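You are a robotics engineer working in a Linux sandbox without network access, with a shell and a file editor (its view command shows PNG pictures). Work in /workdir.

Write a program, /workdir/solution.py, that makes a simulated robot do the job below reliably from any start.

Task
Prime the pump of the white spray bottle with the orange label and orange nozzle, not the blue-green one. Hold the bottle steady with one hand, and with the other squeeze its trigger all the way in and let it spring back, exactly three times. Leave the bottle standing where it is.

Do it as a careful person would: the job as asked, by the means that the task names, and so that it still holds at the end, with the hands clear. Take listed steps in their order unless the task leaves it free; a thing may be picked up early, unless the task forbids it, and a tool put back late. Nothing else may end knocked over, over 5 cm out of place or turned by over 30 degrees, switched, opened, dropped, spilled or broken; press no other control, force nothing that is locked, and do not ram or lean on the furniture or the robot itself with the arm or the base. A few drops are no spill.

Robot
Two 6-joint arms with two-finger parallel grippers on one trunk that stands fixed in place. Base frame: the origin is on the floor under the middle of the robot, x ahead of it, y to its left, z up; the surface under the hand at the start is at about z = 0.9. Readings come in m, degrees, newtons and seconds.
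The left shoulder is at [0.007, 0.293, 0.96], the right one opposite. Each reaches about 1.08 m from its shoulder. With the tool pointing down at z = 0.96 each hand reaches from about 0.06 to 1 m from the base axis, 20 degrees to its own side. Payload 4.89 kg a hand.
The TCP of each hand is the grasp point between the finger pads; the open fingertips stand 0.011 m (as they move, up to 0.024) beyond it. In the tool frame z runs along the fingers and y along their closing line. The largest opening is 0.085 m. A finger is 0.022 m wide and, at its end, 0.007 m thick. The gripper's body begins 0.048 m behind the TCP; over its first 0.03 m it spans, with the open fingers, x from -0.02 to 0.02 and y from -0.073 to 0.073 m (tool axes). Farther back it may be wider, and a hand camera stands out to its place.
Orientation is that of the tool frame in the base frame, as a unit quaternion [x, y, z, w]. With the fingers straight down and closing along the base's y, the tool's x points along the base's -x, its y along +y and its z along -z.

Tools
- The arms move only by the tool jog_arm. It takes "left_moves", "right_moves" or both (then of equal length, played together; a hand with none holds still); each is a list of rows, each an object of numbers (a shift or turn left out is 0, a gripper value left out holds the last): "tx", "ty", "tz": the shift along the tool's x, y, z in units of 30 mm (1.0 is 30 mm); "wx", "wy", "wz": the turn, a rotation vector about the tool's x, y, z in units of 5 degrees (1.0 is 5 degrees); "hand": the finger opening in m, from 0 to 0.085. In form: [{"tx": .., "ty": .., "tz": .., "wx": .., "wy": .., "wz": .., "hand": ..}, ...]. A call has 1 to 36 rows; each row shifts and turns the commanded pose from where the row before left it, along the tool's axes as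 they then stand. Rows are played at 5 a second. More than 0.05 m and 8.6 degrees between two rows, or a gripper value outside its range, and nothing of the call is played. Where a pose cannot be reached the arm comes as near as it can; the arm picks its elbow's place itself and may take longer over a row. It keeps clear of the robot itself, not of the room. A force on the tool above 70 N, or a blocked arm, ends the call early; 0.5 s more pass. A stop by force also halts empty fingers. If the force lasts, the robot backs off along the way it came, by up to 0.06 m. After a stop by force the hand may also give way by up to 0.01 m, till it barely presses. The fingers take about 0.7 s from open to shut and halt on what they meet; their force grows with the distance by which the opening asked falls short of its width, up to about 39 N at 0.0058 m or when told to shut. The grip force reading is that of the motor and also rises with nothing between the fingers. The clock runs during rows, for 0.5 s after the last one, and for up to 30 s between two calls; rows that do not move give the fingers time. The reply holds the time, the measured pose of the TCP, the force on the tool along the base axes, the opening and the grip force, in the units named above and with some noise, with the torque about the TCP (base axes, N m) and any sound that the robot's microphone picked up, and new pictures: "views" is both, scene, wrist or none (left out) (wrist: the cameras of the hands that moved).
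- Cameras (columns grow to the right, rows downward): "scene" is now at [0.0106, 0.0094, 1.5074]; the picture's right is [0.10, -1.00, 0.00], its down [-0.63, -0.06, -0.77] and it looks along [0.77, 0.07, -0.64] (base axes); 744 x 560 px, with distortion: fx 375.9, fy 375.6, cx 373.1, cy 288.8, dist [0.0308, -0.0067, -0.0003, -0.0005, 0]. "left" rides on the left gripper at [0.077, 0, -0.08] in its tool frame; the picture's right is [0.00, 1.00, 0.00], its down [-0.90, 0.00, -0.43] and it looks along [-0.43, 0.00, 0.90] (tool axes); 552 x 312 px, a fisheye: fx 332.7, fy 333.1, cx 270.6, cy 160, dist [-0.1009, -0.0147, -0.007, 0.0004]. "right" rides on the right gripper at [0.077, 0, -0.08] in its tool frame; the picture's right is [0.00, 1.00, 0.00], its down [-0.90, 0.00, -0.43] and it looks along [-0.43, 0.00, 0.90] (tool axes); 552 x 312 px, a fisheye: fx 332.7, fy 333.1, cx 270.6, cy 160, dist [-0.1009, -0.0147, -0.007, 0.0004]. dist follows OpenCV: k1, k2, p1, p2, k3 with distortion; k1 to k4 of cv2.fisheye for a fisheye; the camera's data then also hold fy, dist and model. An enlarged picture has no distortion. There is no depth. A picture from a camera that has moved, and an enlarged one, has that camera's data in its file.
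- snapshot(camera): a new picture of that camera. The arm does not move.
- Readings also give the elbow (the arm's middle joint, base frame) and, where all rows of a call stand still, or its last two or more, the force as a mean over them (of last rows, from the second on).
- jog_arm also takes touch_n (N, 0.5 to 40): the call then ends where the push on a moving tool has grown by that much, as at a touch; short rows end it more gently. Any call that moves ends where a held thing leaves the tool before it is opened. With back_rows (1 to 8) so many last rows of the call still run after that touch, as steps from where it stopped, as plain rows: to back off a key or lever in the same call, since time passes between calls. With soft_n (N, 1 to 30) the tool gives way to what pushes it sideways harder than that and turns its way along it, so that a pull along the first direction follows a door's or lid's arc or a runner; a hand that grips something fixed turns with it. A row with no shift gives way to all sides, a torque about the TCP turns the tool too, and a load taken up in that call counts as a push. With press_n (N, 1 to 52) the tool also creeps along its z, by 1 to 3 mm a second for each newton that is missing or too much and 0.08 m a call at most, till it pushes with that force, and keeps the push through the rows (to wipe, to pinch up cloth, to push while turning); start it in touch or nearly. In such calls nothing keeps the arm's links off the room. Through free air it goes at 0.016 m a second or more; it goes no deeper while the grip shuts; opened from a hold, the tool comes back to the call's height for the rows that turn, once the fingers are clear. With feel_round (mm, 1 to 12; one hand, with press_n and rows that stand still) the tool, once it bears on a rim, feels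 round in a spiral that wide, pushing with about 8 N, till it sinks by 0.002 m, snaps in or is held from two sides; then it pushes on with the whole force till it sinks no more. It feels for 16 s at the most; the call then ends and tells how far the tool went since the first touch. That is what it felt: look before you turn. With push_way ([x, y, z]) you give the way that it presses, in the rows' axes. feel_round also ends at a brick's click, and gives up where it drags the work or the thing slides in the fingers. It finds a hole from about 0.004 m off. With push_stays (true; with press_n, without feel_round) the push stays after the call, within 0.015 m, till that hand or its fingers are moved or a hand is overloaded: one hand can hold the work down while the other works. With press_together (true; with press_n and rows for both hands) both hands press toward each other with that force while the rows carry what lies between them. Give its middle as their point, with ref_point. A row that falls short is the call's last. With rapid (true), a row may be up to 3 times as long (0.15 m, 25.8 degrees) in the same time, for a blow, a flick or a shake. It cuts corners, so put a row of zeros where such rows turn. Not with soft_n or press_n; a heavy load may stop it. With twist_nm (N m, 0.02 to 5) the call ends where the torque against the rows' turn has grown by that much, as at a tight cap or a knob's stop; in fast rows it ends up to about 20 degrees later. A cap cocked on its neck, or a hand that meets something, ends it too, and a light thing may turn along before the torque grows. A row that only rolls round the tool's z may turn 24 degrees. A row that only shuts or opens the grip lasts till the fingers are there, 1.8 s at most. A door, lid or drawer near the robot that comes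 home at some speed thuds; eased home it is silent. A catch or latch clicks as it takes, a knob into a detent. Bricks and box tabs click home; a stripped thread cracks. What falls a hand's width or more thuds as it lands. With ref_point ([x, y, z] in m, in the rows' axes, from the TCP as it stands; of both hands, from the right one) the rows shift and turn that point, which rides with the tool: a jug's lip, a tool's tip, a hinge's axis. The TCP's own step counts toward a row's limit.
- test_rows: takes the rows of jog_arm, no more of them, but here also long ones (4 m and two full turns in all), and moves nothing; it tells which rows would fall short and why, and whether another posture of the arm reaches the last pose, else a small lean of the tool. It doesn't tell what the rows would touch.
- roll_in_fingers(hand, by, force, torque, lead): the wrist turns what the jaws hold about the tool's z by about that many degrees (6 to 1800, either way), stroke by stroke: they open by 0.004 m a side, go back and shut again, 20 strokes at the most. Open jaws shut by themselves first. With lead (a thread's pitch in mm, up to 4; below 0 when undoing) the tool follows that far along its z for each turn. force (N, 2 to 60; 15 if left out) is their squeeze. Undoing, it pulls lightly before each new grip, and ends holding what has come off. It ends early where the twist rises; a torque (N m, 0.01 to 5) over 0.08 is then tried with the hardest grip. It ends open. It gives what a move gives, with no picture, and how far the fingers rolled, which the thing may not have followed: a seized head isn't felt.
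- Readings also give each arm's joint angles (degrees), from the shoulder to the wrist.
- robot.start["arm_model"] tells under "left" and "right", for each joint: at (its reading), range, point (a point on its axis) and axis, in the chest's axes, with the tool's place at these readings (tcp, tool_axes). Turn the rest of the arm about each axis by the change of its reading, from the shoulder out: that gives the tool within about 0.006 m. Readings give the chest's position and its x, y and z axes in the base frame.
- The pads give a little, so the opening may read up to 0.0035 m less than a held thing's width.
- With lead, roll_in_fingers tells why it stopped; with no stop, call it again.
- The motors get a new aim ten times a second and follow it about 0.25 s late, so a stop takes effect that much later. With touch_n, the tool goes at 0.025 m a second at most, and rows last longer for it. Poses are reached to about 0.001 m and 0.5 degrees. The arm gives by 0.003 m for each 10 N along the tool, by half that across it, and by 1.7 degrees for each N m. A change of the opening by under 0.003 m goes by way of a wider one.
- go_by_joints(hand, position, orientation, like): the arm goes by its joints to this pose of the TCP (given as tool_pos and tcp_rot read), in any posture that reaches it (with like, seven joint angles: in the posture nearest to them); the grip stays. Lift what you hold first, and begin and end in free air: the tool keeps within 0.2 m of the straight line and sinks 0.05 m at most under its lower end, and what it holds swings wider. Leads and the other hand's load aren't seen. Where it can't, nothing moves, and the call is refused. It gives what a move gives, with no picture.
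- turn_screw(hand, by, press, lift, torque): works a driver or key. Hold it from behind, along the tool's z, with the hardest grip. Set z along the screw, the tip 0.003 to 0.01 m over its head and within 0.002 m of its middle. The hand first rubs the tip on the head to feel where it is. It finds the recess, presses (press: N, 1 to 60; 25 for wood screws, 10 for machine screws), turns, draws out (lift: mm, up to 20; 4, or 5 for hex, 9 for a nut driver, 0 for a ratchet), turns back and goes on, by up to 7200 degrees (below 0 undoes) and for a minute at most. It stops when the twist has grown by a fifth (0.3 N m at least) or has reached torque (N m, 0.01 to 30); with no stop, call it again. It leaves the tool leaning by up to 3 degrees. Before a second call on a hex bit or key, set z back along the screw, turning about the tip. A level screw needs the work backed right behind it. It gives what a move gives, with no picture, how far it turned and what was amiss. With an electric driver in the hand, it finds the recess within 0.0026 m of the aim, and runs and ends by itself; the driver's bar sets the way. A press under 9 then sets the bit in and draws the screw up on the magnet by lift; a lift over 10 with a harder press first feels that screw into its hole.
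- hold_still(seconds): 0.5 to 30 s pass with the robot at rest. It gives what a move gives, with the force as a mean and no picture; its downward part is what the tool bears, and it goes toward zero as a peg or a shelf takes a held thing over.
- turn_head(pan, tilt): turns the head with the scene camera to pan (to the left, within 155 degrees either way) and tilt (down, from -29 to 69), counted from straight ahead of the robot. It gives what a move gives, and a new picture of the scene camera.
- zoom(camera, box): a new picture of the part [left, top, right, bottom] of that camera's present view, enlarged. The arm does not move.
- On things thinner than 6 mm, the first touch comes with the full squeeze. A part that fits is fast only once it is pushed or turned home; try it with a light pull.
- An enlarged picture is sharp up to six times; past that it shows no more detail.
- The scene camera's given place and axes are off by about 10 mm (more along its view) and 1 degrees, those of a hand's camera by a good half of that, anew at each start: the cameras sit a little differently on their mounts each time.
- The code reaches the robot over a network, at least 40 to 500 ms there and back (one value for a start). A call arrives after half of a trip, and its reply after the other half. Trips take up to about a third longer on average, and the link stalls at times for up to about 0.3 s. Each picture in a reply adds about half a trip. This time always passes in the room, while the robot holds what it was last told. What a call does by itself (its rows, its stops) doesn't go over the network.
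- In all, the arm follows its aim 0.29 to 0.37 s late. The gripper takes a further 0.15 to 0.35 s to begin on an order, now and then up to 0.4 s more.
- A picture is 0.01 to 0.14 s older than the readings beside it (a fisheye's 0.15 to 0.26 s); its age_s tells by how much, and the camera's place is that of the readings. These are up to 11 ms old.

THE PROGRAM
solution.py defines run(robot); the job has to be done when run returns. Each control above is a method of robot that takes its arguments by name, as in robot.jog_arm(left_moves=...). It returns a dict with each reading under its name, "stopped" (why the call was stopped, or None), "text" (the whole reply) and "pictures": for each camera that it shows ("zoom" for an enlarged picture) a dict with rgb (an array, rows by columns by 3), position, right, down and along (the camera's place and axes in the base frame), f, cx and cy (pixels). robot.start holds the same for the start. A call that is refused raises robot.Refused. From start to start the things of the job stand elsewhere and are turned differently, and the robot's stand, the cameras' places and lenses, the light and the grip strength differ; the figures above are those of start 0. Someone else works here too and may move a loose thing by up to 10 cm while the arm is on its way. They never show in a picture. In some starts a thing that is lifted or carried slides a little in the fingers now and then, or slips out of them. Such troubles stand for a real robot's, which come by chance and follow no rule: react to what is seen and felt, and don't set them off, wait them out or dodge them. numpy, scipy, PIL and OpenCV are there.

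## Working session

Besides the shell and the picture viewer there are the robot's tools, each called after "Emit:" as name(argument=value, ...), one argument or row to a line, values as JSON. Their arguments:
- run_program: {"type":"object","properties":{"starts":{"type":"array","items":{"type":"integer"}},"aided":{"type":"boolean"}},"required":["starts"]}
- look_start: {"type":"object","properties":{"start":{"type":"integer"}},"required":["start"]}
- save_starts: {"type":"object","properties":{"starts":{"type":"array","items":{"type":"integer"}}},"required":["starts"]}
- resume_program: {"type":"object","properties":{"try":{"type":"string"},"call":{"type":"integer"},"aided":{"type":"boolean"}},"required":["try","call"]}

Start 0 reads:
time_s: 0.0
left_tool_pos: [0.4623, 0.1057, 1.1855]
left_tcp_rot: [0.0, 1.0, 0.0, 0.0]
left_wrist_force: [0.5, -0.7, -0.7]
left_torque: [-0.01, 0.04, 0.03]
left_finger_gap: 0.0852
left_grasp_force: 0.1
left_joint angles: [22.8, 0.4, 0.0, 83.4, 83.8, 90.0, 22.7]
left_elbow: [0.0598, 0.4113, 1.386]
right_tool_pos: [0.5883, -0.2915, 1.1762]
right_tcp_rot: [0.0, 1.0, 0.0, 0.0]
right_wrist_force: [0.5, 0.0, -0.5]
right_torque: [0.01, -0.01, 0.01]
right_finger_gap: 0.0852
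right_grasp_force: 0.1
right_joint angles: [-0.6, 5.0, 0.0, 79.9, 84.9, 90.0, -0.5]
right_elbow: [0.0992, -0.4143, 1.3849]
chest position: [0.0002, -0.0001, 0.9599]
chest axes: [[1.0, -0.0004, 0.0], [0.0004, 1.0, 0.0], [0.0, 0.0, 1.0]]
head pan, tilt: [5.5, 39.5]
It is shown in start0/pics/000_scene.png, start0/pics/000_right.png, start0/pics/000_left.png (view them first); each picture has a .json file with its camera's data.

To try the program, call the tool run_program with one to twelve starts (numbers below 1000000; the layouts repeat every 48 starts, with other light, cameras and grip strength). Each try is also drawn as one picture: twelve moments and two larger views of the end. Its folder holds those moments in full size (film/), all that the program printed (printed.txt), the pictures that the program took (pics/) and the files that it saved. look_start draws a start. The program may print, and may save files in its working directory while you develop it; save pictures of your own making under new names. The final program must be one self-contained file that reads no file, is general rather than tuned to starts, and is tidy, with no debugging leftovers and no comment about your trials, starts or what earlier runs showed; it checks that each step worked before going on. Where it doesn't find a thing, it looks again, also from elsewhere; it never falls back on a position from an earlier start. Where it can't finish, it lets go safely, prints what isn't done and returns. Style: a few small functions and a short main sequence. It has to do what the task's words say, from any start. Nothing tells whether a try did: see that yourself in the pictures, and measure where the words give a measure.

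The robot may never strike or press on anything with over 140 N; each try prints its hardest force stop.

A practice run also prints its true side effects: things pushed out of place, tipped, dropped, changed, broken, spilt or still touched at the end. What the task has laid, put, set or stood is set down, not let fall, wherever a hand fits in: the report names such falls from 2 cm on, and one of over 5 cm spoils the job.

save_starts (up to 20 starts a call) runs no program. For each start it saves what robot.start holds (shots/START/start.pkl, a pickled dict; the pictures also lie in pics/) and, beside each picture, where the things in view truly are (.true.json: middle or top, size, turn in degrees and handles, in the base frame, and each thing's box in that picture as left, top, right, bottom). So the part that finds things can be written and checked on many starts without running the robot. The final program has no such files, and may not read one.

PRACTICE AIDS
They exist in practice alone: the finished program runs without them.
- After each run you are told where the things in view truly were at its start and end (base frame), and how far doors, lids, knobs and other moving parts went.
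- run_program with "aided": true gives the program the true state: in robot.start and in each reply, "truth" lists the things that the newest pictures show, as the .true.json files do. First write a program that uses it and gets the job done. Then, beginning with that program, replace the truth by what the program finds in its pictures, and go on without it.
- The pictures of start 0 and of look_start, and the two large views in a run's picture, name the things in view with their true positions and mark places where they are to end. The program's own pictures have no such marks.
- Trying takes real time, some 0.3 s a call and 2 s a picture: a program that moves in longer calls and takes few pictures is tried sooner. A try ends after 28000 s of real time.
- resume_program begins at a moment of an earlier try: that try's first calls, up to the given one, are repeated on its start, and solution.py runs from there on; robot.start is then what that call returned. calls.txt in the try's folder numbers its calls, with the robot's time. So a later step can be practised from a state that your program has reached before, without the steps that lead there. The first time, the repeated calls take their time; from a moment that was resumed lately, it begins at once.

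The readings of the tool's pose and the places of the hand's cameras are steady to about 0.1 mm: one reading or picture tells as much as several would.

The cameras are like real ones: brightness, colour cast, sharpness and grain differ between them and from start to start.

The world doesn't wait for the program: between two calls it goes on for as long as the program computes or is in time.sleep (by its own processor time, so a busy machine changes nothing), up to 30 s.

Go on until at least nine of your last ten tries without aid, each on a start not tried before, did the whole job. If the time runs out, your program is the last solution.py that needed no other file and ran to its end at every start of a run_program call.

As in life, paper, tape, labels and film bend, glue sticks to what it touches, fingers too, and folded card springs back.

```bash
cd /workdir; ls -laR . | head -50; cat start0/pics/*.json; nproc; python3 -V; pip list 2>/dev/null | head -60
```

```text
.:
total 16
drwxr-xr-x  4 agent agent 4096 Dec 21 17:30 .
drwxr-xr-x 22 root  root  4096 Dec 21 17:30 ..
drwxr-xr-x  2 agent agent 4096 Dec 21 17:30 pics
drwxr-xr-x  3 agent agent 4096 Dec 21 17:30 start0

./pics:
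total 8
drwxr-xr-x 2 agent agent 4096 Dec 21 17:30 .
drwxr-xr-x 4 agent agent 4096 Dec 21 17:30 ..

./start0:
total 12
drwxr-xr-x 3 agent agent 4096 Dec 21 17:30 .
drwxr-xr-x 4 agent agent 4096 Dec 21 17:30 ..
drwxr-xr-x 2 agent agent 4096 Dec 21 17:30 pics

./start0/pics:
total 964
drwxr-xr-x 2 agent agent   4096 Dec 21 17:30 .
drwxr-xr-x 3 agent agent   4096 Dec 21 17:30 ..
-rw-r--r-- 1 agent agent    272 Jan  1  1970 000_left.json
-rw-r--r-- 1 agent agent 228720 Jan  1  1970 000_left.png
-rw-r--r-- 1 agent agent    275 Jan  1  1970 000_right.json
-rw-r--r-- 1 agent agent 229979 Jan  1  1970 000_right.png
-rw-r--r-- 1 agent agent    278 Jan  1  1970 000_scene.json
-rw-r--r-- 1 agent agent 502721 Jan  1  1970 000_scene.png
{"position": [0.3844, 0.1055, 1.2652], "right": [-0.0003, 1.0, -0.0012], "down": [0.9024, 0.0008, 0.4309], "along": [0.4309, -0.001, -0.9024], "f": 332.7, "cx": 270.6, "cy": 160.0, "fy": 333.1, "dist": [-0.1009, -0.0147, -0.007, 0.0004], "model": "fisheye", "age_s": 0.23}{"position": [0.5104, -0.2913, 1.2567], "right": [-0.0002, 1.0, -0.0015], "down": [0.9025, 0.0008, 0.4308], "along": [0.4308, -0.0013, -0.9025], "f": 332.7, "cx": 270.6, "cy": 160.0, "fy": 333.1, "dist": [-0.1009, -0.0147, -0.007, 0.0004], "model": "fisheye", "age_s": 0.236}{"position": [0.0106, 0.0094, 1.5074], "right": [0.0958, -0.9954, 0.0], "down": [-0.6331, -0.0609, -0.7716], "along": [0.7681, 0.0739, -0.6361], "f": 375.9, "cx": 373.1, "cy": 288.8, "fy": 375.6, "dist": [0.0308, -0.0067, -0.0003, -0.0005, 0], "model": "radial", "age_s": 0.103}2
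Python 3.13.15
```

View /workdir/start0/pics/000_scene.png

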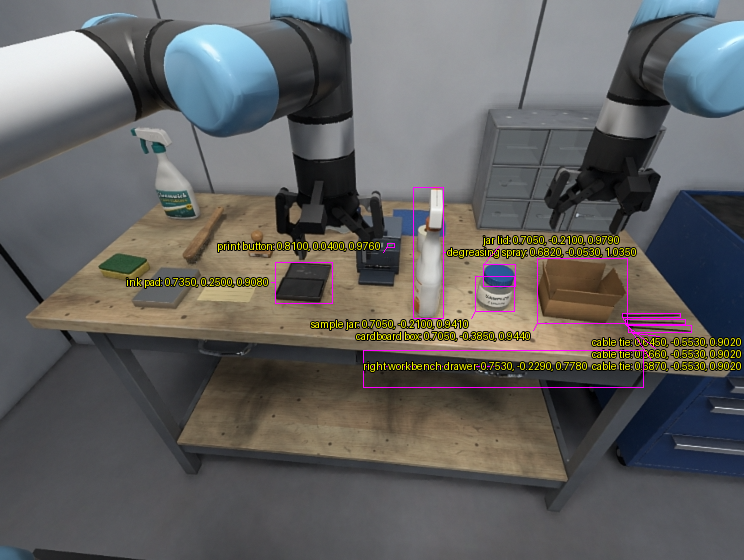

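View /workdir/start0/pics/000_left.png

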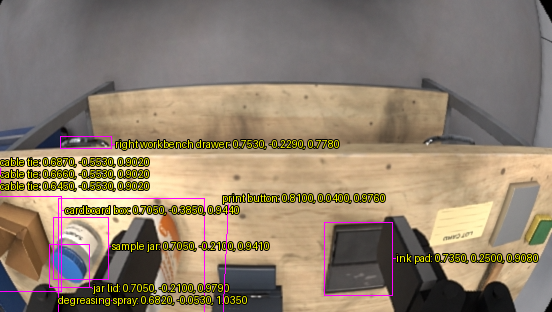

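View /workdir/start0/pics/000_right.png

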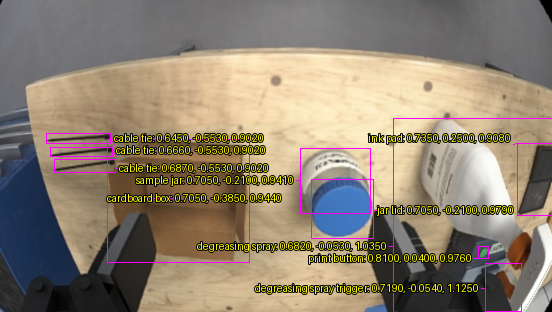

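Emit:
save_starts(
  starts=[0,1,2,3,4,5,6,7,8,9,10,11,12,13,14,15,16,17,18,19],
)

```text
shots/0: start.pkl, pics/000_scene.true.json, pics/000_right.true.json, pics/000_left.true.json
shots/1: start.pkl, pics/000_scene.true.json, pics/000_right.true.json, pics/000_left.true.json
shots/2: start.pkl, pics/000_scene.true.json, pics/000_right.true.json, pics/000_left.true.json
shots/3: start.pkl, pics/000_scene.true.json, pics/000_right.true.json, pics/000_left.true.json
shots/4: start.pkl, pics/000_scene.true.json, pics/000_right.true.json, pics/000_left.true.json
shots/5: start.pkl, pics/000_scene.true.json, pics/000_right.true.json, pics/000_left.true.json
shots/6: start.pkl, pics/000_scene.true.json, pics/000_right.true.json, pics/000_left.true.json
shots/7: start.pkl, pics/000_scene.true.json, pics/000_right.true.json, pics/000_left.true.json
shots/8: start.pkl, pics/000_scene.true.json, pics/000_right.true.json, pics/000_left.true.json
shots/9: start.pkl, pics/000_scene.true.json, pics/000_right.true.json, pics/000_left.true.json
shots/10: start.pkl, pics/000_scene.true.json, pics/000_right.true.json, pics/000_left.true.json
shots/11: start.pkl, pics/000_scene.true.json, pics/000_right.true.json, pics/000_left.true.json
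shots/12: start.pkl, pics/000_scene.true.json, pics/000_right.true.json, pics/000_left.true.json
shots/13: start.pkl, pics/000_scene.true.json, pics/000_right.true.json, pics/000_left.true.json
shots/14: start.pkl, pics/000_scene.true.json, pics/000_right.true.json, pics/000_left.true.json
shots/15: start.pkl, pics/000_scene.true.json, pics/000_right.true.json, pics/000_left.true.json
shots/16: start.pkl, pics/000_scene.true.json, pics/000_right.true.json, pics/000_left.true.json
shots/17: start.pkl, pics/000_scene.true.json, pics/000_right.true.json, pics/000_left.true.json
shots/18: start.pkl, pics/000_scene.true.json, pics/000_right.true.json, pics/000_left.true.json
shots/19: start.pkl, pics/000_scene.true.json, pics/000_right.true.json, pics/000_left.true.json
```

```bash
cd /workdir; ls -R shots | head -40; python3 -c "
import numpy, scipy, cv2, PIL; print(numpy.__version__, scipy.__version__, cv2.__version__, PIL.__version__)"; python3 -c "import matplotlib; print(matplotlib.__version__)"; python3 -c "import torch"; python3 -c "import sklearn"; free -g
```

```text
shots:
0
1
10
11
12
13
14
15
16
17
18
19
2
3
4
5
6
7
8
9

shots/0:
pics
start.pkl

shots/0/pics:
000_left.json
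000_left.png
000_left.true.json
000_right.json
000_right.png
000_right.true.json
000_scene.json
000_scene.png
000_scene.true.json

shots/1:
pics
start.pkl
2.3.5 1.16.1 4.12.0 12.3.0
               total        used        free      shared  buff/cache   available
Mem:               3           0           3           0           0           3
Swap:              0           0           0Traceback (most recent call last):
  File "<string>", line 1, in <module>
    import matplotlib; print(matplotlib.__version__)
    ^^^^^^^^^^^^^^^^^
ModuleNotFoundError: No module named 'matplotlib'
Traceback (most recent call last):
  File "<string>", line 1, in <module>
    import torch
ModuleNotFoundError: No module named 'torch'
Traceback (most recent call last):
  File "<string>", line 1, in <module>
    import sklearn
ModuleNotFoundError: No module named 'sklearn'
```

```bash
cd /workdir; cat shots/0/pics/000_scene.true.json; echo; python3 -c "
import pickle
s=pickle.load(open('shots/0/start.pkl','rb'))
for k,v in s.items():
    if k=='pictures':
        for c,p in v.items(): print(c,{a:(b if a!='rgb' else b.shape) for a,b in p.items()})
    else: print(k,':',v)
"
```

```text
{"time_s": 0.0, "things": [{"name": "degreasing spray", "centre": [0.682, -0.053, 1.035], "size": [0.111, 0.058, 0.27], "yaw": 179.0, "tilt": 0, "foot_top_z": [0.9, 1.17], "box": [413, 187, 443, 318]}, {"name": "degreasing spray trigger", "centre": [0.719, -0.054, 1.125], "handles": [[0.726, -0.054, 1.12]], "moves": "turns", "axis": [0.02, 1.0, 0.0], "pivot": [0.715, -0.054, 1.148], "now": -0.0, "shut_open": [0.0, 20.0]}, {"name": "jar lid", "centre": [0.705, -0.21, 0.979], "size": [0.065, 0.064, 0.015], "yaw": -90.0, "tilt": 0, "foot_top_z": [0.971, 0.986], "box": [483, 264, 515, 286]}, {"name": "sample jar",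 "centre": [0.705, -0.21, 0.941], "size": [0.076, 0.076, 0.083], "yaw": -90.0, "tilt": 0, "foot_top_z": [0.9, 0.983], "box": [475, 276, 514, 311]}, {"name": "cardboard box", "centre": [0.705, -0.385, 0.944], "size": [0.151, 0.116, 0.088], "yaw": -95.0, "tilt": 0, "foot_top_z": [0.9, 0.988], "box": [537, 258, 627, 323]}, {"name": "cable tie", "centre": [0.645, -0.553, 0.902], "size": [0.124, 0.007, 0.005], "yaw": -90.0, "tilt": 0, "foot_top_z": [0.9, 0.905], "box": [628, 325, 691, 332]}, {"name": "cable tie", "centre": [0.666, -0.553, 0.902], "size": [0.124, 0.007, 0.005], "yaw": -87.0, "tilt": 0, "foot_top_z": [0.9, 0.905], "box": [625, 319, 685, 324]}, {"name": "cable tie", "centre": [0.687, -0.553, 0.902], "size": [0.124, 0.007, 0.005], "yaw": -84.0, "tilt": 0, "foot_top_z": [0.9, 0.905], "box": [622, 313, 680, 317]}, {"name": "ink pad", "centre": [0.735, 0.25, 0.908], "size": [0.11, 0.144, 0.016], "yaw": -90.0, "tilt": 0, "foot_top_z": [0.9, 0.916], "box": [275, 262, 332, 303]}, {"name": "print button", "centre": [0.81, 0.04, 0.976], "handles": [[0.81, 0.04, 0.98]], "moves": "slides", "axis": [0.0, 0.0, -1.0], "now": -0.0, "shut_open": [0.0, 0.002], "box": [387, 243, 394, 247]}, {"name": "right workbench drawer", "centre": [0.753, -0.229, 0.778], "handles": [[0.571, -0.229, 0.798]], "moves": "slides", "axis": [-1.0, 0.0, 0.0], "now": 0.0, "shut_open": [0.0, 0.415], "box": [363, 350, 643, 387]}]}
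stopped : None
text : time_s: 0.0
left_tool_pos: [0.4623, 0.1057, 1.1855]
left_tcp_rot: [0.0, 1.0, 0.0, 0.0]
left_wrist_force: [0.5, -0.7, -0.7]
left_torque: [-0.01, 0.04, 0.03]
left_finger_gap: 0.0852
left_grasp_force: 0.1
left_joint angles: [22.8, 0.4, 0.0, 83.4, 83.8, 90.0, 22.7]
left_elbow: [0.0598, 0.4113, 1.386]
right_tool_pos: [0.5883, -0.2915, 1.1762]
right_tcp_rot: [0.0, 1.0, 0.0, 0.0]
right_wrist_force: [0.5, 0.0, -0.5]
right_torque: [0.01, -0.01, 0.01]
right_finger_gap: 0.0852
right_grasp_force: 0.1
right_joint angles: [-0.6, 5.0, 0.0, 79.9, 84.9, 90.0, -0.5]
right_elbow: [0.0992, -0.4143, 1.3849]
chest position: [0.0002, -0.0001, 0.9599]
chest axes: [[1.0, -0.0004, 0.0], [0.0004, 1.0, 0.0], [0.0, 0.0, 1.0]]
head pan, tilt: [5.5, 39.5]
time_s : 0.0
left_tool_pos : [0.4623, 0.1057, 1.1855]
left_tcp_rot : [0.0, 1.0, 0.0, 0.0]
left_wrist_force : [0.5, -0.7, -0.7]
left_torque : [-0.01, 0.04, 0.03]
left_finger_gap : 0.0852
left_grasp_force : 0.1
left_joint angles : [22.8, 0.4, 0.0, 83.4, 83.8, 90.0, 22.7]
left_elbow : [0.0598, 0.4113, 1.386]
right_tool_pos : [0.5883, -0.2915, 1.1762]
right_tcp_rot : [0.0, 1.0, 0.0, 0.0]
right_wrist_force : [0.5, 0.0, -0.5]
right_torque : [0.01, -0.01, 0.01]
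right_finger_gap : 0.0852
right_grasp_force : 0.1
right_joint angles : [-0.6, 5.0, 0.0, 79.9, 84.9, 90.0, -0.5]
right_elbow : [0.0992, -0.4143, 1.3849]
chest position : [0.0002, -0.0001, 0.9599]
chest axes : [[1.0, -0.0004, 0.0], [0.0004, 1.0, 0.0], [0.0, 0.0, 1.0]]
head pan, tilt : [5.5, 39.5]
scene {'position': array([0.0106, 0.0094, 1.5074]), 'right': array([ 0.0958, -0.9954,  0.    ]), 'down': array([-0.6331, -0.0609, -0.7716]), 'along': array([ 0.7681,  0.0739, -0.6361]), 'f': 375.9, 'cx': 373.1, 'cy': 288.8, 'fy': 375.6, 'dist': array([ 0.0308, -0.0067, -0.0003, -0.0005,  0.    ]), 'model': 'radial', 'age_s': 0.103, 'rgb': (560, 744, 3)}
right {'position': array([ 0.5104, -0.2913,  1.2567]), 'right': array([-2.0e-04,  1.0e+00, -1.5e-03]), 'down': array([9.025e-01, 8.000e-04, 4.308e-01]), 'along': array([ 0.4308, -0.0013, -0.9025]), 'f': 332.7, 'cx': 270.6, 'cy': 160.0, 'fy': 333.1, 'dist': array([-0.1009, -0.0147, -0.007 ,  0.0004]), 'model': 'fisheye', 'age_s': 0.236, 'rgb': (312, 552, 3)}
left {'position': array([0.3844, 0.1055, 1.2652]), 'right': array([-3.0e-04,  1.0e+00, -1.2e-03]), 'down': array([9.024e-01, 8.000e-04, 4.309e-01]), 'along': array([ 0.4309, -0.001 , -0.9024]), 'f': 332.7, 'cx': 270.6, 'cy': 160.0, 'fy': 333.1, 'dist': array([-0.1009, -0.0147, -0.007 ,  0.0004]), 'model': 'fisheye', 'age_s': 0.23, 'rgb': (312, 552, 3)}
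arm_model : {'left': {'at': [22.75, 0.38, 0.0, 83.39, 83.77, 89.99, 22.73], 'range': [[-170.0, 170.0], [-95.0, 112.0], [0.0, 0.0], [2.0, 164.0], [-66.0, 273.0], [-170.0, 170.0], [-175.0, 175.0]], 'point': [[0.06, 0.42, 0.0], [0.0066, 0.2927, 0.0], [0.0066, 0.2927, 0.0], [0.0599, 0.4125, 0.425], [0.4193, 0.2617, 0.4675], [0.3701, 0.1446, 0.4675], [0.4624, 0.1059, 0.3675]], 'axis': [[0.0, 0.0, -1.0], [0.3867, 0.9222, 0.0], [0.0, 0.0, 0.0], [0.3867, 0.9222, 0.0], [-0.3867, -0.9222, 0.0], [0.9222, -0.3867, 0.0001], [0.0, 0.0001, 1.0]], 'slides': [False, False, False, False, False, False, False], 'tcp': [0.4624, 0.1059, 0.2255], 'tool_axes': [[-1.0, 0.0004, 0.0], [0.0004, 1.0, -0.0001], [0.0, -0.0001, -1.0]]}, 'right': {'at': [-0.57, 4.95, 0.0, 79.95, 84.9, 90.0, -0.55], 'range': [[-170.0, 170.0], [-95.0, 112.0], [0.0, 0.0], [2.0, 164.0], [-66.0, 273.0], [-170.0, 170.0], [-175.0, 175.0]], 'point': [[0.06, -0.42, 0.0], [0.0614, -0.282, 0.0], [0.0614, -0.282, 0.0], [0.0968, -0.4134, 0.4234], [0.4872, -0.4173, 0.4583], [0.4885, -0.2903, 0.4583], [0.5885, -0.2913, 0.3582]], 'axis': [[0.0, 0.0, 1.0], [0.01, 1.0, 0.0], [0.0, 0.0, 0.0], [0.01, 1.0, 0.0], [-0.01, -1.0, 0.0], [-1.0, 0.01, 0.0], [0.0, 0.0, -1.0]], 'slides': [False, False, False, False, False, False, False], 'tcp': [0.5885, -0.2913, 0.2162], 'tool_axes': [[-1.0, 0.0004, 0.0], [0.0004, 1.0, 0.0], [0.0, 0.0, -1.0]]}}
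```

```bash
cd /workdir; mkdir -p dev; cat > dev/mont.py <<'E'
import sys, cv2, numpy as np
def mont(ims, cols, w=None):
    if w: ims=[cv2.resize(i,(w,int(i.shape[0]*w/i.shape[1])),interpolation=cv2.INTER_AREA) for i in ims]
    H=max(i.shape[0] for i in ims); W=max(i.shape[1] for i in ims)
    rows=(len(ims)+cols-1)//cols
    out=np.zeros((rows*H,cols*W,3),np.uint8)
    for k,i in enumerate(ims):
        out[k//cols*H:k//cols*H+i.shape[0],k%cols*W:k%cols*W+i.shape[1]]=i
    return out
if __name__=='__main__':
    o=sys.argv[1]; cols=int(sys.argv[2]); w=int(sys.argv[3])
    ims=[]
    for f in sys.argv[4:]:
        i=cv2.imread(f); cv2.putText(i,f[-40:],(5,15),0,0.5,(0,255,255),1); ims.append(i)
    cv2.imwrite(o,mont(ims,cols,w or None))
E
python3 dev/mont.py dev/m1.png 3 0 shots/{1,2,3,4,5,6}/pics/000_scene.png; python3 dev/mont.py dev/m2.png 3 0 shots/{7,8,9,10,11,12}/pics/000_scene.png
```

```text
(no output)
```

View /workdir/dev/m1.png

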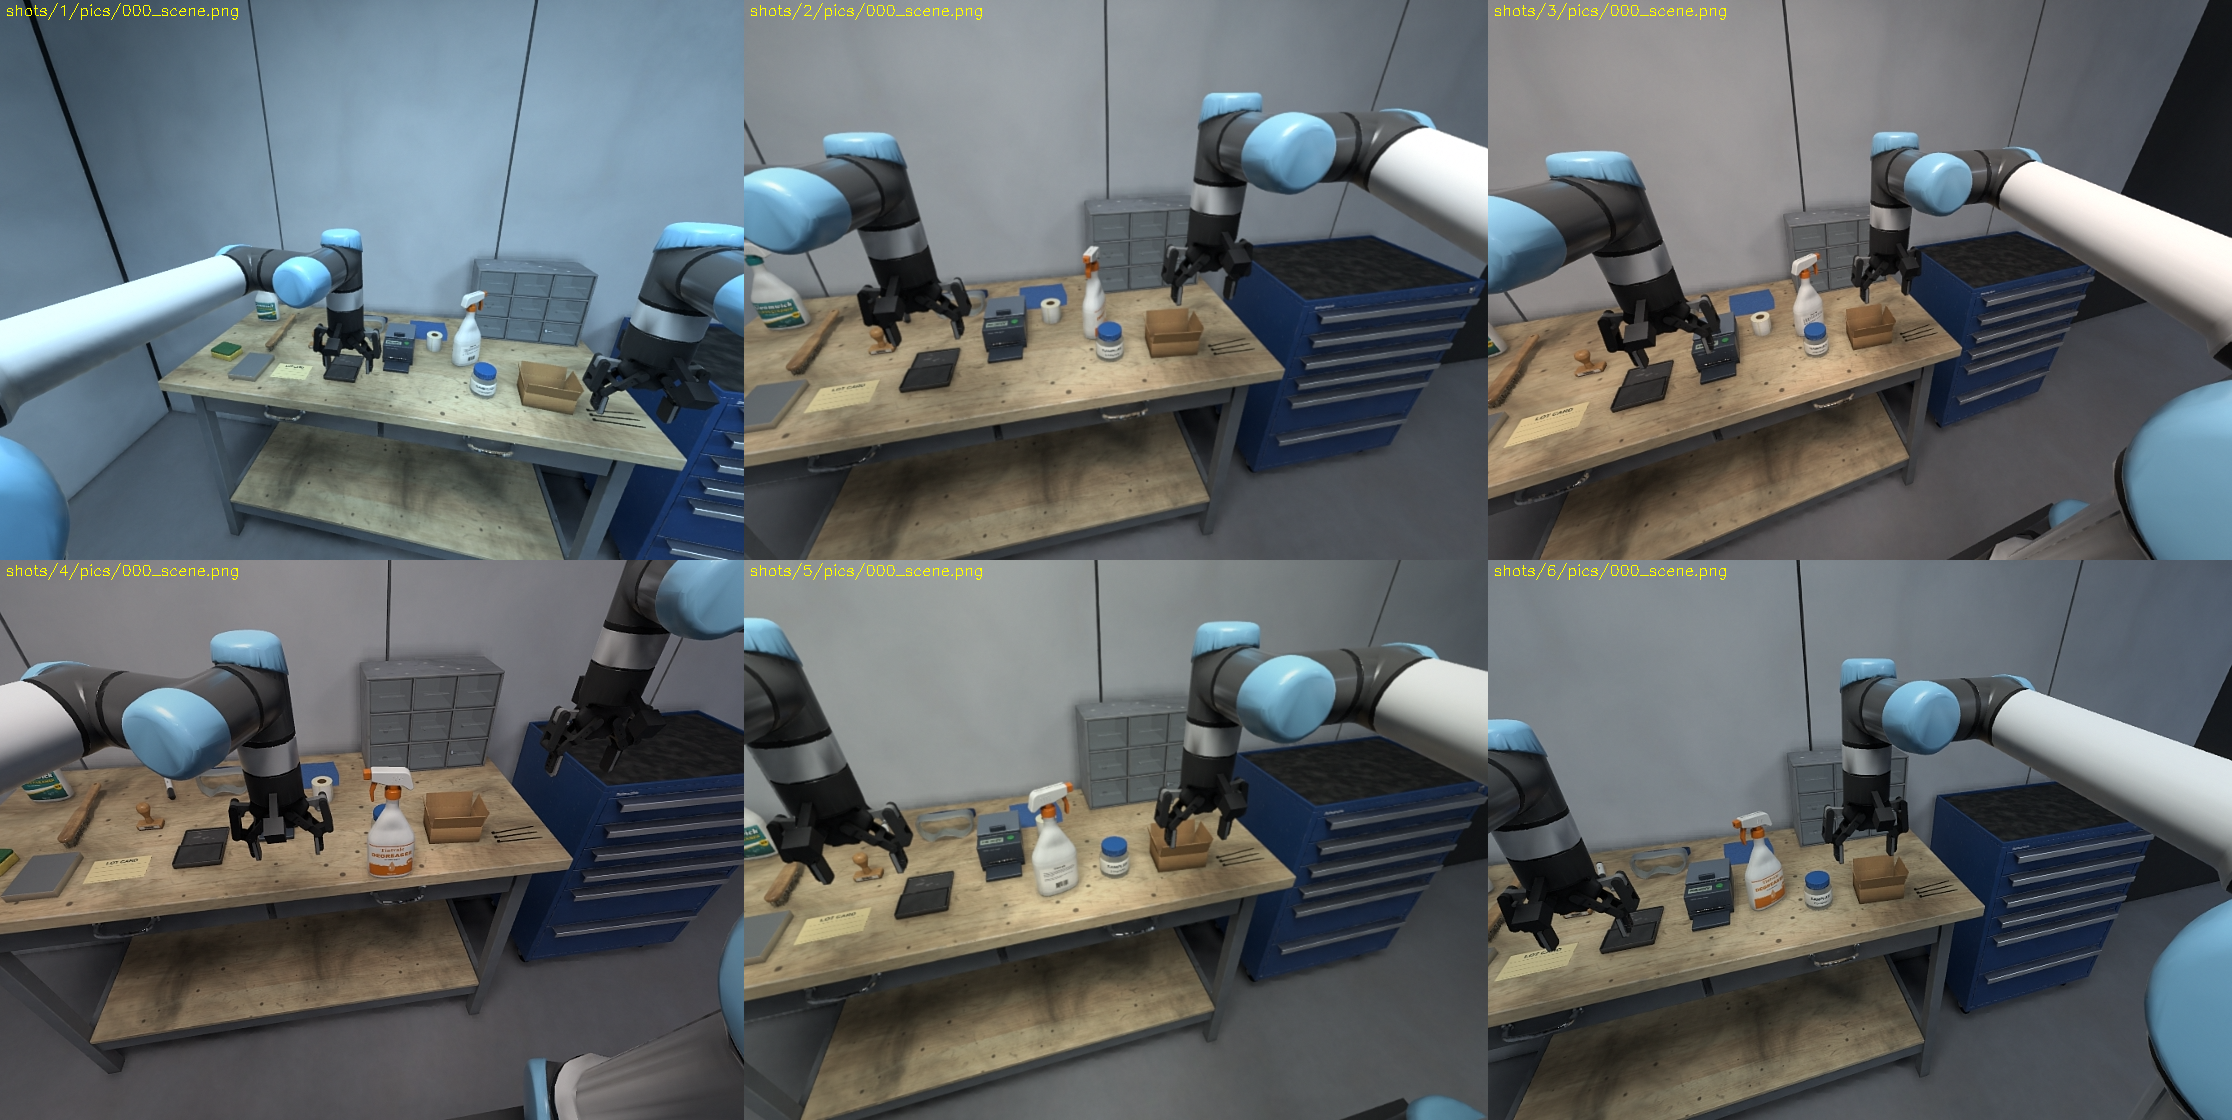

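Emit:
save_starts(
  starts=[20,21,22,23,24,25,26,27,28,29,30,31,32,33,34,35],
)

```text
shots/20: start.pkl, pics/000_scene.true.json, pics/000_right.true.json, pics/000_left.true.json
shots/21: start.pkl, pics/000_scene.true.json, pics/000_right.true.json, pics/000_left.true.json
shots/22: start.pkl, pics/000_scene.true.json, pics/000_right.true.json, pics/000_left.true.json
shots/23: start.pkl, pics/000_scene.true.json, pics/000_right.true.json, pics/000_left.true.json
shots/24: start.pkl, pics/000_scene.true.json, pics/000_right.true.json, pics/000_left.true.json
shots/25: start.pkl, pics/000_scene.true.json, pics/000_right.true.json, pics/000_left.true.json
shots/26: start.pkl, pics/000_scene.true.json, pics/000_right.true.json, pics/000_left.true.json
shots/27: start.pkl, pics/000_scene.true.json, pics/000_right.true.json, pics/000_left.true.json
shots/28: start.pkl, pics/000_scene.true.json, pics/000_right.true.json, pics/000_left.true.json
shots/29: start.pkl, pics/000_scene.true.json, pics/000_right.true.json, pics/000_left.true.json
shots/30: start.pkl, pics/000_scene.true.json, pics/000_right.true.json, pics/000_left.true.json
shots/31: start.pkl, pics/000_scene.true.json, pics/000_right.true.json, pics/000_left.true.json
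shots/32: start.pkl, pics/000_scene.true.json, pics/000_right.true.json, pics/000_left.true.json
shots/33: start.pkl, pics/000_scene.true.json, pics/000_right.true.json, pics/000_left.true.json
shots/34: start.pkl, pics/000_scene.true.json, pics/000_right.true.json, pics/000_left.true.json
shots/35: start.pkl, pics/000_scene.true.json, pics/000_right.true.json, pics/000_left.true.json
```

```bash
cd /workdir; cat > dev/lst.py <<'E'
import json,pickle,numpy as np,glob
for s in range(36):
    T={}
    for c in ['scene','left','right']:
        for t in json.load(open(f'shots/{s}/pics/000_{c}.true.json'))['things']: T.setdefault(t['name'],t)
    st=pickle.load(open(f'shots/{s}/start.pkl','rb'))
    b=T.get('degreasing spray'); tr=T.get('degreasing spray trigger')
    if not b: print(s,'none',list(T)); continue
    d=np.array(tr['handles'][0])-np.array(b['centre']) if tr else np.zeros(3)
    print(s,b['centre'],b['size'],b['yaw'],'noz',round(np.degrees(np.arctan2(d[1],d[0]))),np.round(np.hypot(*d[:2]),3), tr and tr['pivot'][2], st['left_tool_pos'],st['right_tool_pos'],st['head pan, tilt'],np.round(st['pictures']['scene']['position'],2), st['chest position'][2])
E
python3 dev/lst.py; cat shots/*/pics/*.true.json | grep -o '"name": "[^"]*"' | sort | uniq -c
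```

```text
0 [0.682, -0.053, 1.035] [0.111, 0.058, 0.27] 179.0 noz -1 0.044 1.148 [0.4623, 0.1057, 1.1855] [0.5883, -0.2915, 1.1762] [5.5, 39.5] [0.01 0.01 1.51] 0.9599
1 [0.958, -0.123, 1.035] [0.111, 0.058, 0.27] 128.0 noz -53 0.043 1.148 [0.5277, 0.1892, 1.1491] [0.466, -0.3114, 1.1778] [11.5, 21.1] [0.02 0.02 1.54] 0.96
2 [0.87, -0.135, 1.035] [0.111, 0.058, 0.27] -25.0 noz 156 0.044 1.148 [0.5301, 0.1824, 1.1817] [0.4883, -0.2752, 1.2276] [-11.7, 28.8] [ 0.02 -0.02  1.53] 0.9599
3 [0.815, -0.166, 1.035] [0.111, 0.058, 0.27] 115.0 noz -64 0.043 1.148 [0.4611, 0.1112, 1.1926] [0.4855, -0.28, 1.2109] [-20.7, 29.4] [ 0.01 -0.04  1.53] 0.9599
4 [0.633, -0.146, 1.035] [0.111, 0.058, 0.27] -94.0 noz 86 0.044 1.148 [0.4712, 0.0534, 1.1304] [0.4891, -0.4177, 1.2282] [-8.3, 40.2] [ 0.01 -0.01  1.51] 0.9601
5 [0.729, -0.061, 1.035] [0.111, 0.058, 0.27] 104.0 noz -77 0.044 1.148 [0.5173, 0.2154, 1.1782] [0.4828, -0.2847, 1.1674] [-14.6, 35.7] [ 0.01 -0.03  1.51] 0.9599
6 [0.851, -0.023, 1.035] [0.111, 0.058, 0.27] -58.0 noz 123 0.044 1.148 [0.5118, 0.2288, 1.1497] [0.5225, -0.2031, 1.2112] [-17.3, 29.9] [ 0.01 -0.03  1.52] 0.9599
7 [0.981, -0.134, 1.035] [0.111, 0.058, 0.27] 7.0 noz -172 0.044 1.148 [0.5398, 0.1508, 1.1286] [0.4857, -0.2801, 1.1462] [4.6, 40.9] [0.01 0.01 1.51] 0.9598
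8 [0.701, 0.033, 1.035] [0.111, 0.058, 0.27] 27.0 noz -153 0.044 1.148 [0.4919, 0.2685, 1.2186] [0.5315, -0.1776, 1.1474] [10.0, 37.8] [0.01 0.02 1.51] 0.96
9 [0.65, -0.004, 1.035] [0.111, 0.058, 0.27] -11.0 noz 168 0.044 1.148 [0.4476, 0.1574, 1.2014] [0.5185, -0.2133, 1.1818] [8.1, 31.1] [0.02 0.01 1.52] 0.9597
10 [0.889, -0.045, 1.035] [0.111, 0.058, 0.27] -66.0 noz 113 0.043 1.148 [0.5079, 0.2371, 1.2188] [0.5169, -0.2166, 1.2071] [-1.5, 39.6] [ 0.01 -0.    1.51] 0.9603
11 [0.721, -0.075, 1.035] [0.111, 0.058, 0.27] 17.0 noz -163 0.044 1.148 [0.5407, 0.1481, 1.136] [0.4803, -0.2889, 1.2162] [-5.7, 37.8] [ 0.01 -0.01  1.51] 0.96
12 [0.606, -0.097, 1.035] [0.111, 0.058, 0.27] -98.0 noz 82 0.043 1.148 [0.469, 0.0703, 1.1398] [0.5991, -0.3661, 1.1624] [-18.5, 44.0] [ 0.   -0.03  1.5 ] 0.96
13 [0.71, 0.101, 1.035] [0.111, 0.058, 0.27] -91.0 noz 89 0.044 1.148 [0.5858, 0.3678, 1.1909] [0.5522, -0.0958, 1.1254] [5.3, 38.9] [0.01 0.01 1.51] 0.9597
14 [0.829, -0.018, 1.035] [0.111, 0.058, 0.27] -150.0 noz 30 0.044 1.148 [0.588, 0.221, 1.1372] [0.5066, -0.24, 1.1974] [-16.4, 28.9] [ 0.01 -0.03  1.53] 0.9601
15 [0.848, -0.196, 1.035] [0.111, 0.058, 0.27] -45.0 noz 136 0.043 1.148 [0.4719, 0.0478, 1.1372] [0.4812, -0.2873, 1.2179] [-12.8, 27.0] [ 0.02 -0.02  1.53] 0.9603
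16 [0.835, -0.211, 1.035] [0.111, 0.058, 0.27] -127.0 noz 53 0.044 1.148 [0.4642, 0.0972, 1.2091] [0.5262, -0.3602, 1.1392] [-21.5, 23.7] [ 0.02 -0.04  1.53] 0.9599
17 [0.753, -0.051, 1.035] [0.111, 0.058, 0.27] -25.0 noz 156 0.044 1.148 [0.5255, 0.1953, 1.1847] [0.5074, -0.2386, 1.1613] [-10.1, 32.1] [ 0.01 -0.02  1.52] 0.9601
18 [0.75, -0.017, 1.035] [0.111, 0.058, 0.27] 32.0 noz -149 0.043 1.148 [0.5267, 0.1921, 1.1834] [0.5081, -0.237, 1.1353] [9.5, 40.4] [0.01 0.02 1.51] 0.9599
19 [0.662, 0.114, 1.035] [0.111, 0.058, 0.27] 101.0 noz -78 0.044 1.148 [0.4634, 0.3154, 1.1927] [0.4527, -0.1417, 1.214] [25.7, 46.2] [-0.    0.04  1.5 ] 0.96
20 [0.995, -0.098, 1.035] [0.111, 0.058, 0.27] 92.0 noz -89 0.043 1.148 [0.4581, 0.1228, 1.2094] [0.5384, -0.277, 1.1413] [-3.2, 28.3] [ 0.02 -0.01  1.53] 0.9602
21 [0.671, -0.015, 1.035] [0.111, 0.058, 0.27] -71.0 noz 109 0.043 1.148 [0.5213, 0.2063, 1.1513] [0.5175, -0.2158, 1.2117] [-0.1, 28.8] [ 0.02 -0.    1.53] 0.9599
22 [0.794, -0.046, 1.035] [0.111, 0.058, 0.27] -119.0 noz 60 0.044 1.148 [0.542, 0.1433, 1.1267] [0.5436, -0.3173, 1.1813] [-12.0, 26.3] [ 0.02 -0.02  1.53] 0.96
23 [0.855, -0.037, 1.035] [0.111, 0.058, 0.27] -167.0 noz 0 0.0 None [0.5074, 0.2381, 1.2051] [0.5467, -0.2621, 1.1877] [-8.0, 32.1] [ 0.02 -0.01  1.52] 0.9601
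24 [0.723, 0.005, 1.035] [0.111, 0.058, 0.27] 3.0 noz -176 0.044 1.148 [0.5039, 0.2456, 1.2028] [0.5151, -0.2212, 1.2186] [4.5, 41.4] [0.01 0.01 1.5 ] 0.9602
25 [0.732, -0.074, 1.035] [0.111, 0.058, 0.27] 167.0 noz -13 0.044 1.148 [0.5274, 0.19, 1.1298] [0.585, -0.2576, 1.1747] [7.1, 29.3] [0.02 0.01 1.53] 0.9599
26 [0.946, -0.108, 1.035] [0.111, 0.058, 0.27] -168.0 noz 12 0.044 1.148 [0.5372, 0.1599, 1.1256] [0.5083, -0.3272, 1.1782] [-19.4, 39.4] [ 0.01 -0.03  1.51] 0.96
27 [0.657, -0.05, 1.035] [0.111, 0.058, 0.27] 46.0 noz -134 0.043 1.148 [0.3764, 0.0945, 1.2309] [0.607, -0.3076, 1.1659] [-19.6, 36.2] [ 0.01 -0.03  1.51] 0.9601
28 [0.944, -0.112, 1.035] [0.111, 0.058, 0.27] -47.0 noz 133 0.044 1.148 [0.5361, 0.1637, 1.1364] [0.5041, -0.2452, 1.1425] [-20.1, 40.3] [ 0.   -0.03  1.51] 0.96
29 [0.74, -0.04, 1.035] [0.111, 0.058, 0.27] 61.0 noz -118 0.044 1.148 [0.5105, 0.2319, 1.2243] [0.6203, -0.2738, 1.1441] [-2.8, 44.2] [ 0.01 -0.    1.5 ] 0.96
30 [0.883, -0.141, 1.035] [0.111, 0.058, 0.27] 127.0 noz -53 0.044 1.148 [0.4676, 0.0791, 1.1629] [0.621, -0.4783, 1.1371] [-7.2, 26.4] [ 0.02 -0.01  1.53] 0.96
31 [0.758, 0.018, 1.035] [0.111, 0.058, 0.27] 169.0 noz -11 0.044 1.148 [0.5314, 0.2714, 1.1626] [0.5157, -0.2199, 1.1363] [-8.1, 42.9] [ 0.01 -0.01  1.5 ] 0.9601
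32 [0.784, -0.069, 1.035] [0.111, 0.058, 0.27] 96.0 noz -83 0.043 1.148 [0.5143, 0.2228, 1.2221] [0.5899, -0.2612, 1.1508] [-13.6, 42.2] [ 0.01 -0.02  1.5 ] 0.9599
33 [0.726, 0.015, 1.035] [0.111, 0.058, 0.27] 8.0 noz -172 0.044 1.148 [0.596, 0.3174, 1.15] [0.5052, -0.243, 1.1887] [-6.9, 32.8] [ 0.02 -0.01  1.52] 0.96
34 [0.771, -0.039, 1.035] [0.111, 0.058, 0.27] 121.0 noz -59 0.044 1.148 [0.5289, 0.186, 1.1732] [0.5221, -0.2044, 1.1767] [-9.2, 28.2] [ 0.02 -0.02  1.53] 0.9598
35 [0.653, 0.038, 1.035] [0.111, 0.058, 0.27] -82.0 noz 99 0.044 1.148 [0.4423, 0.1716, 1.227] [0.523, -0.2012, 1.1255] [8.1, 45.0] [0.01 0.01 1.5 ] 0.9601
    237 "name": "cable tie"
    105 "name": "cardboard box"
    105 "name": "degreasing spray trigger"
    108 "name": "degreasing spray"
     96 "name": "ink pad"
    108 "name": "jar lid"
     54 "name": "label printer"
     18 "name": "label roll"
     42 "name": "lot card"
     84 "name": "print button"
     39 "name": "printer lid"
     12 "name": "right workbench drawer"
      6 "name": "rubber stamp"
    108 "name": "sample jar"
      6 "name": "steel base plate"
```

```bash
cd /workdir; cat > solution.py <<'E'
import numpy as np, cv2, pickle
def proj(p, X):
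    d = np.array(X) - p['position']
    x, y, z = d @ p['right'], d @ p['down'], d @ p['along']
    return p['cx'] + p['f'] * x / z, p['cy'] + p['f'] * y / z
def run(robot):
    s = robot.start
    T = {t['name']: t for t in s['truth']} if isinstance(s['truth'], list) else s['truth']
    print(s['truth'])
    c = T['degreasing spray']['centre']
    p = s['pictures']['scene']
    u, v = proj(p, c)
    r = robot.zoom(camera='scene', box=[int(u-90), int(v-90), int(u+90), int(v+90)])
    print(r['text'], {k: (v if k != 'rgb' else v.shape) for k, v in r['pictures']['zoom'].items()})
    u, v = proj(p, [c[0], c[1], 1.125])
    r = robot.zoom(camera='scene', box=[int(u-55), int(v-45), int(u+55), int(v+45)])
    print(r['text'], {k: (v if k != 'rgb' else v.shape) for k, v in r['pictures']['zoom'].items()})
E
```

```text
(no output)
```

Emit:
run_program(
  starts=[4],
  aided=true,
)

```text
start 4: the program ran to its end; ended at 0 s after 2 calls; force stops 0; side effects: none; picture: runs/003_start4/film.png
truly, at the start (base frame, m): degreasing spray middle [0.633, -0.146, 1.035], turned -94.0 degrees; degreasing spray trigger middle [0.636, -0.109, 1.125], turned to -0.0 degrees (shut 0.0, open 20.0); jar lid middle [0.755, -0.16, 0.979], turned -90.0 degrees; cable tie middle [0.695, -0.503, 0.902], turned -90.0 degrees; cable tie middle [0.716, -0.503, 0.902], turned -87.0 degrees; sample jar middle [0.755, -0.16, 0.941], turned -90.0 degrees; cardboard box middle [0.755, -0.335, 0.944], turned -95.0 degrees; cable tie middle [0.737, -0.503, 0.902], turned -84.0 degrees; ink pad middle [0.785, 0.3, 0.908], turned -90.0 degrees
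truly, at the end (base frame, m): degreasing spray middle [0.633, -0.146, 1.035], turned -94.0 degrees; degreasing spray trigger middle [0.636, -0.109, 1.125], turned to -0.0 degrees (shut 0.0, open 20.0); jar lid middle [0.755, -0.16, 0.979], turned -90.0 degrees; cable tie middle [0.695, -0.503, 0.902], turned -90.0 degrees; cable tie middle [0.716, -0.503, 0.902], turned -87.0 degrees; sample jar middle [0.755, -0.16, 0.941], turned -90.0 degrees; cardboard box middle [0.755, -0.335, 0.944], turned -95.0 degrees; cable tie middle [0.737, -0.503, 0.902], turned -84.0 degrees; ink pad middle [0.785, 0.3, 0.908], turned -90.0 degrees
truly, parts that move: degreasing spray trigger turns from 0 (shut) to 20 (open) degrees: -0 at the start, -0 to -0 on the way, -0 at the end
[{'name': 'degreasing spray', 'centre': [0.633, -0.146, 1.035], 'size': [0.111, 0.058, 0.27], 'yaw': -94.0, 'tilt': 0, 'foot_top_z': [0.9, 1.17]}, {'name': 'degreasing spray trigger', 'centre': [0.636, -0.109, 1.125], 'handles': [[0.636, -0.102, 1.12]], 'moves': 'turns', 'axis': [-1.0, 0.06, 0.0], 'pivot': [0.635, -0.113, 1.148], 'now': -0.0, 'shut_open': [0.0, 20.0]}, {'name': 'jar lid', 'centre': [0.755, -0.16, 0.979], 'size': [0.065, 0.064, 0.015], 'yaw': -90.0, 'tilt': 0, 'foot_top_z': [0.971, 0.986]}, {'name': 'cable tie', 'centre': [0.695, -0.503, 0.902], 'size': [0.124, 0.007, 0.005], 'yaw': -90.0, 'tilt': 0, 'foot_top_z': [0.9, 0.905]}, {'name': 'cable tie', 'centre': [0.716, -0.503, 0.902], 'size': [0.124, 0.007, 0.005], 'yaw': -87.0, 'tilt': 0, 'foot_top_z': [0.9, 0.905]}, {'name': 'sample jar', 'centre': [0.755, -0.16, 0.941], 'size': [0.076, 0.076, 0.083], 'yaw': -90.0, 'tilt': 0, 'foot_top_z': [0.9, 0.983]}, {'name': 'cardboard box', 'centre': [0.755, -0.335, 0.944], 'size': [0.151, 0.116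, 0.088], 'yaw': -95.0, 'tilt': 0, 'foot_top_z': [0.9, 0.988]}, {'name': 'cable tie', 'centre': [0.737, -0.503, 0.902], 'size': [0.124, 0.007, 0.005], 'yaw': -84.0, 'tilt': 0, 'foot_top_z': [0.9, 0.905]}, {'name': 'ink pad', 'centre': [0.785, 0.3, 0.908], 'size': [0.11, 0.144, 0.016], 'yaw': -90.0, 'tilt': 0, 'foot_top_z': [0.9, 0.916]}]
3.14 times; it has an f, cx and cy of its own {'position': array([ 0.0094, -0.014 ,  1.5063]), 'right': array([-0.1446, -0.9895,  0.    ]), 'down': array([-0.6385,  0.0933, -0.764 ]), 'along': array([ 0.756 , -0.1105, -0.6452]), 'f': 1180.2, 'cx': 312.7, 'cy': 359.6, 'age_s': 0.035, 'rgb': (564, 744, 3)}
6.29 times; it has an f, cx and cy of its own {'position': array([ 0.0094, -0.014 ,  1.5063]), 'right': array([-0.1446, -0.9895,  0.    ]), 'down': array([-0.6384,  0.0933, -0.764 ]), 'along': array([ 0.756 , -0.1105, -0.6452]), 'f': 2362.6, 'cx': 247.0, 'cy': 669.8, 'age_s': 0.035, 'rgb': (564, 744, 3)}
```

```bash
cd /workdir; ls -R runs/003_start4; cat runs/003_start4/calls.txt
```

```text
runs/003_start4:
calls.txt
film
film.png
pics
printed.txt
solution.py

runs/003_start4/film:
00_0s.png
01_0s.png
02_0s.png
03_0s.png
04_0s.png
05_0s.png
06_0s.png
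07_0s.png
08_0s.png
09_0s.png
10_0s.png
11_0s.png

runs/003_start4/pics:
000_left.json
000_left.png
000_right.json
000_right.png
000_scene.json
000_scene.png
001_zoom.json
001_zoom.png
002_zoom.json
002_zoom.png
1 0.1 s zoom
2 0.2 s zoom
```

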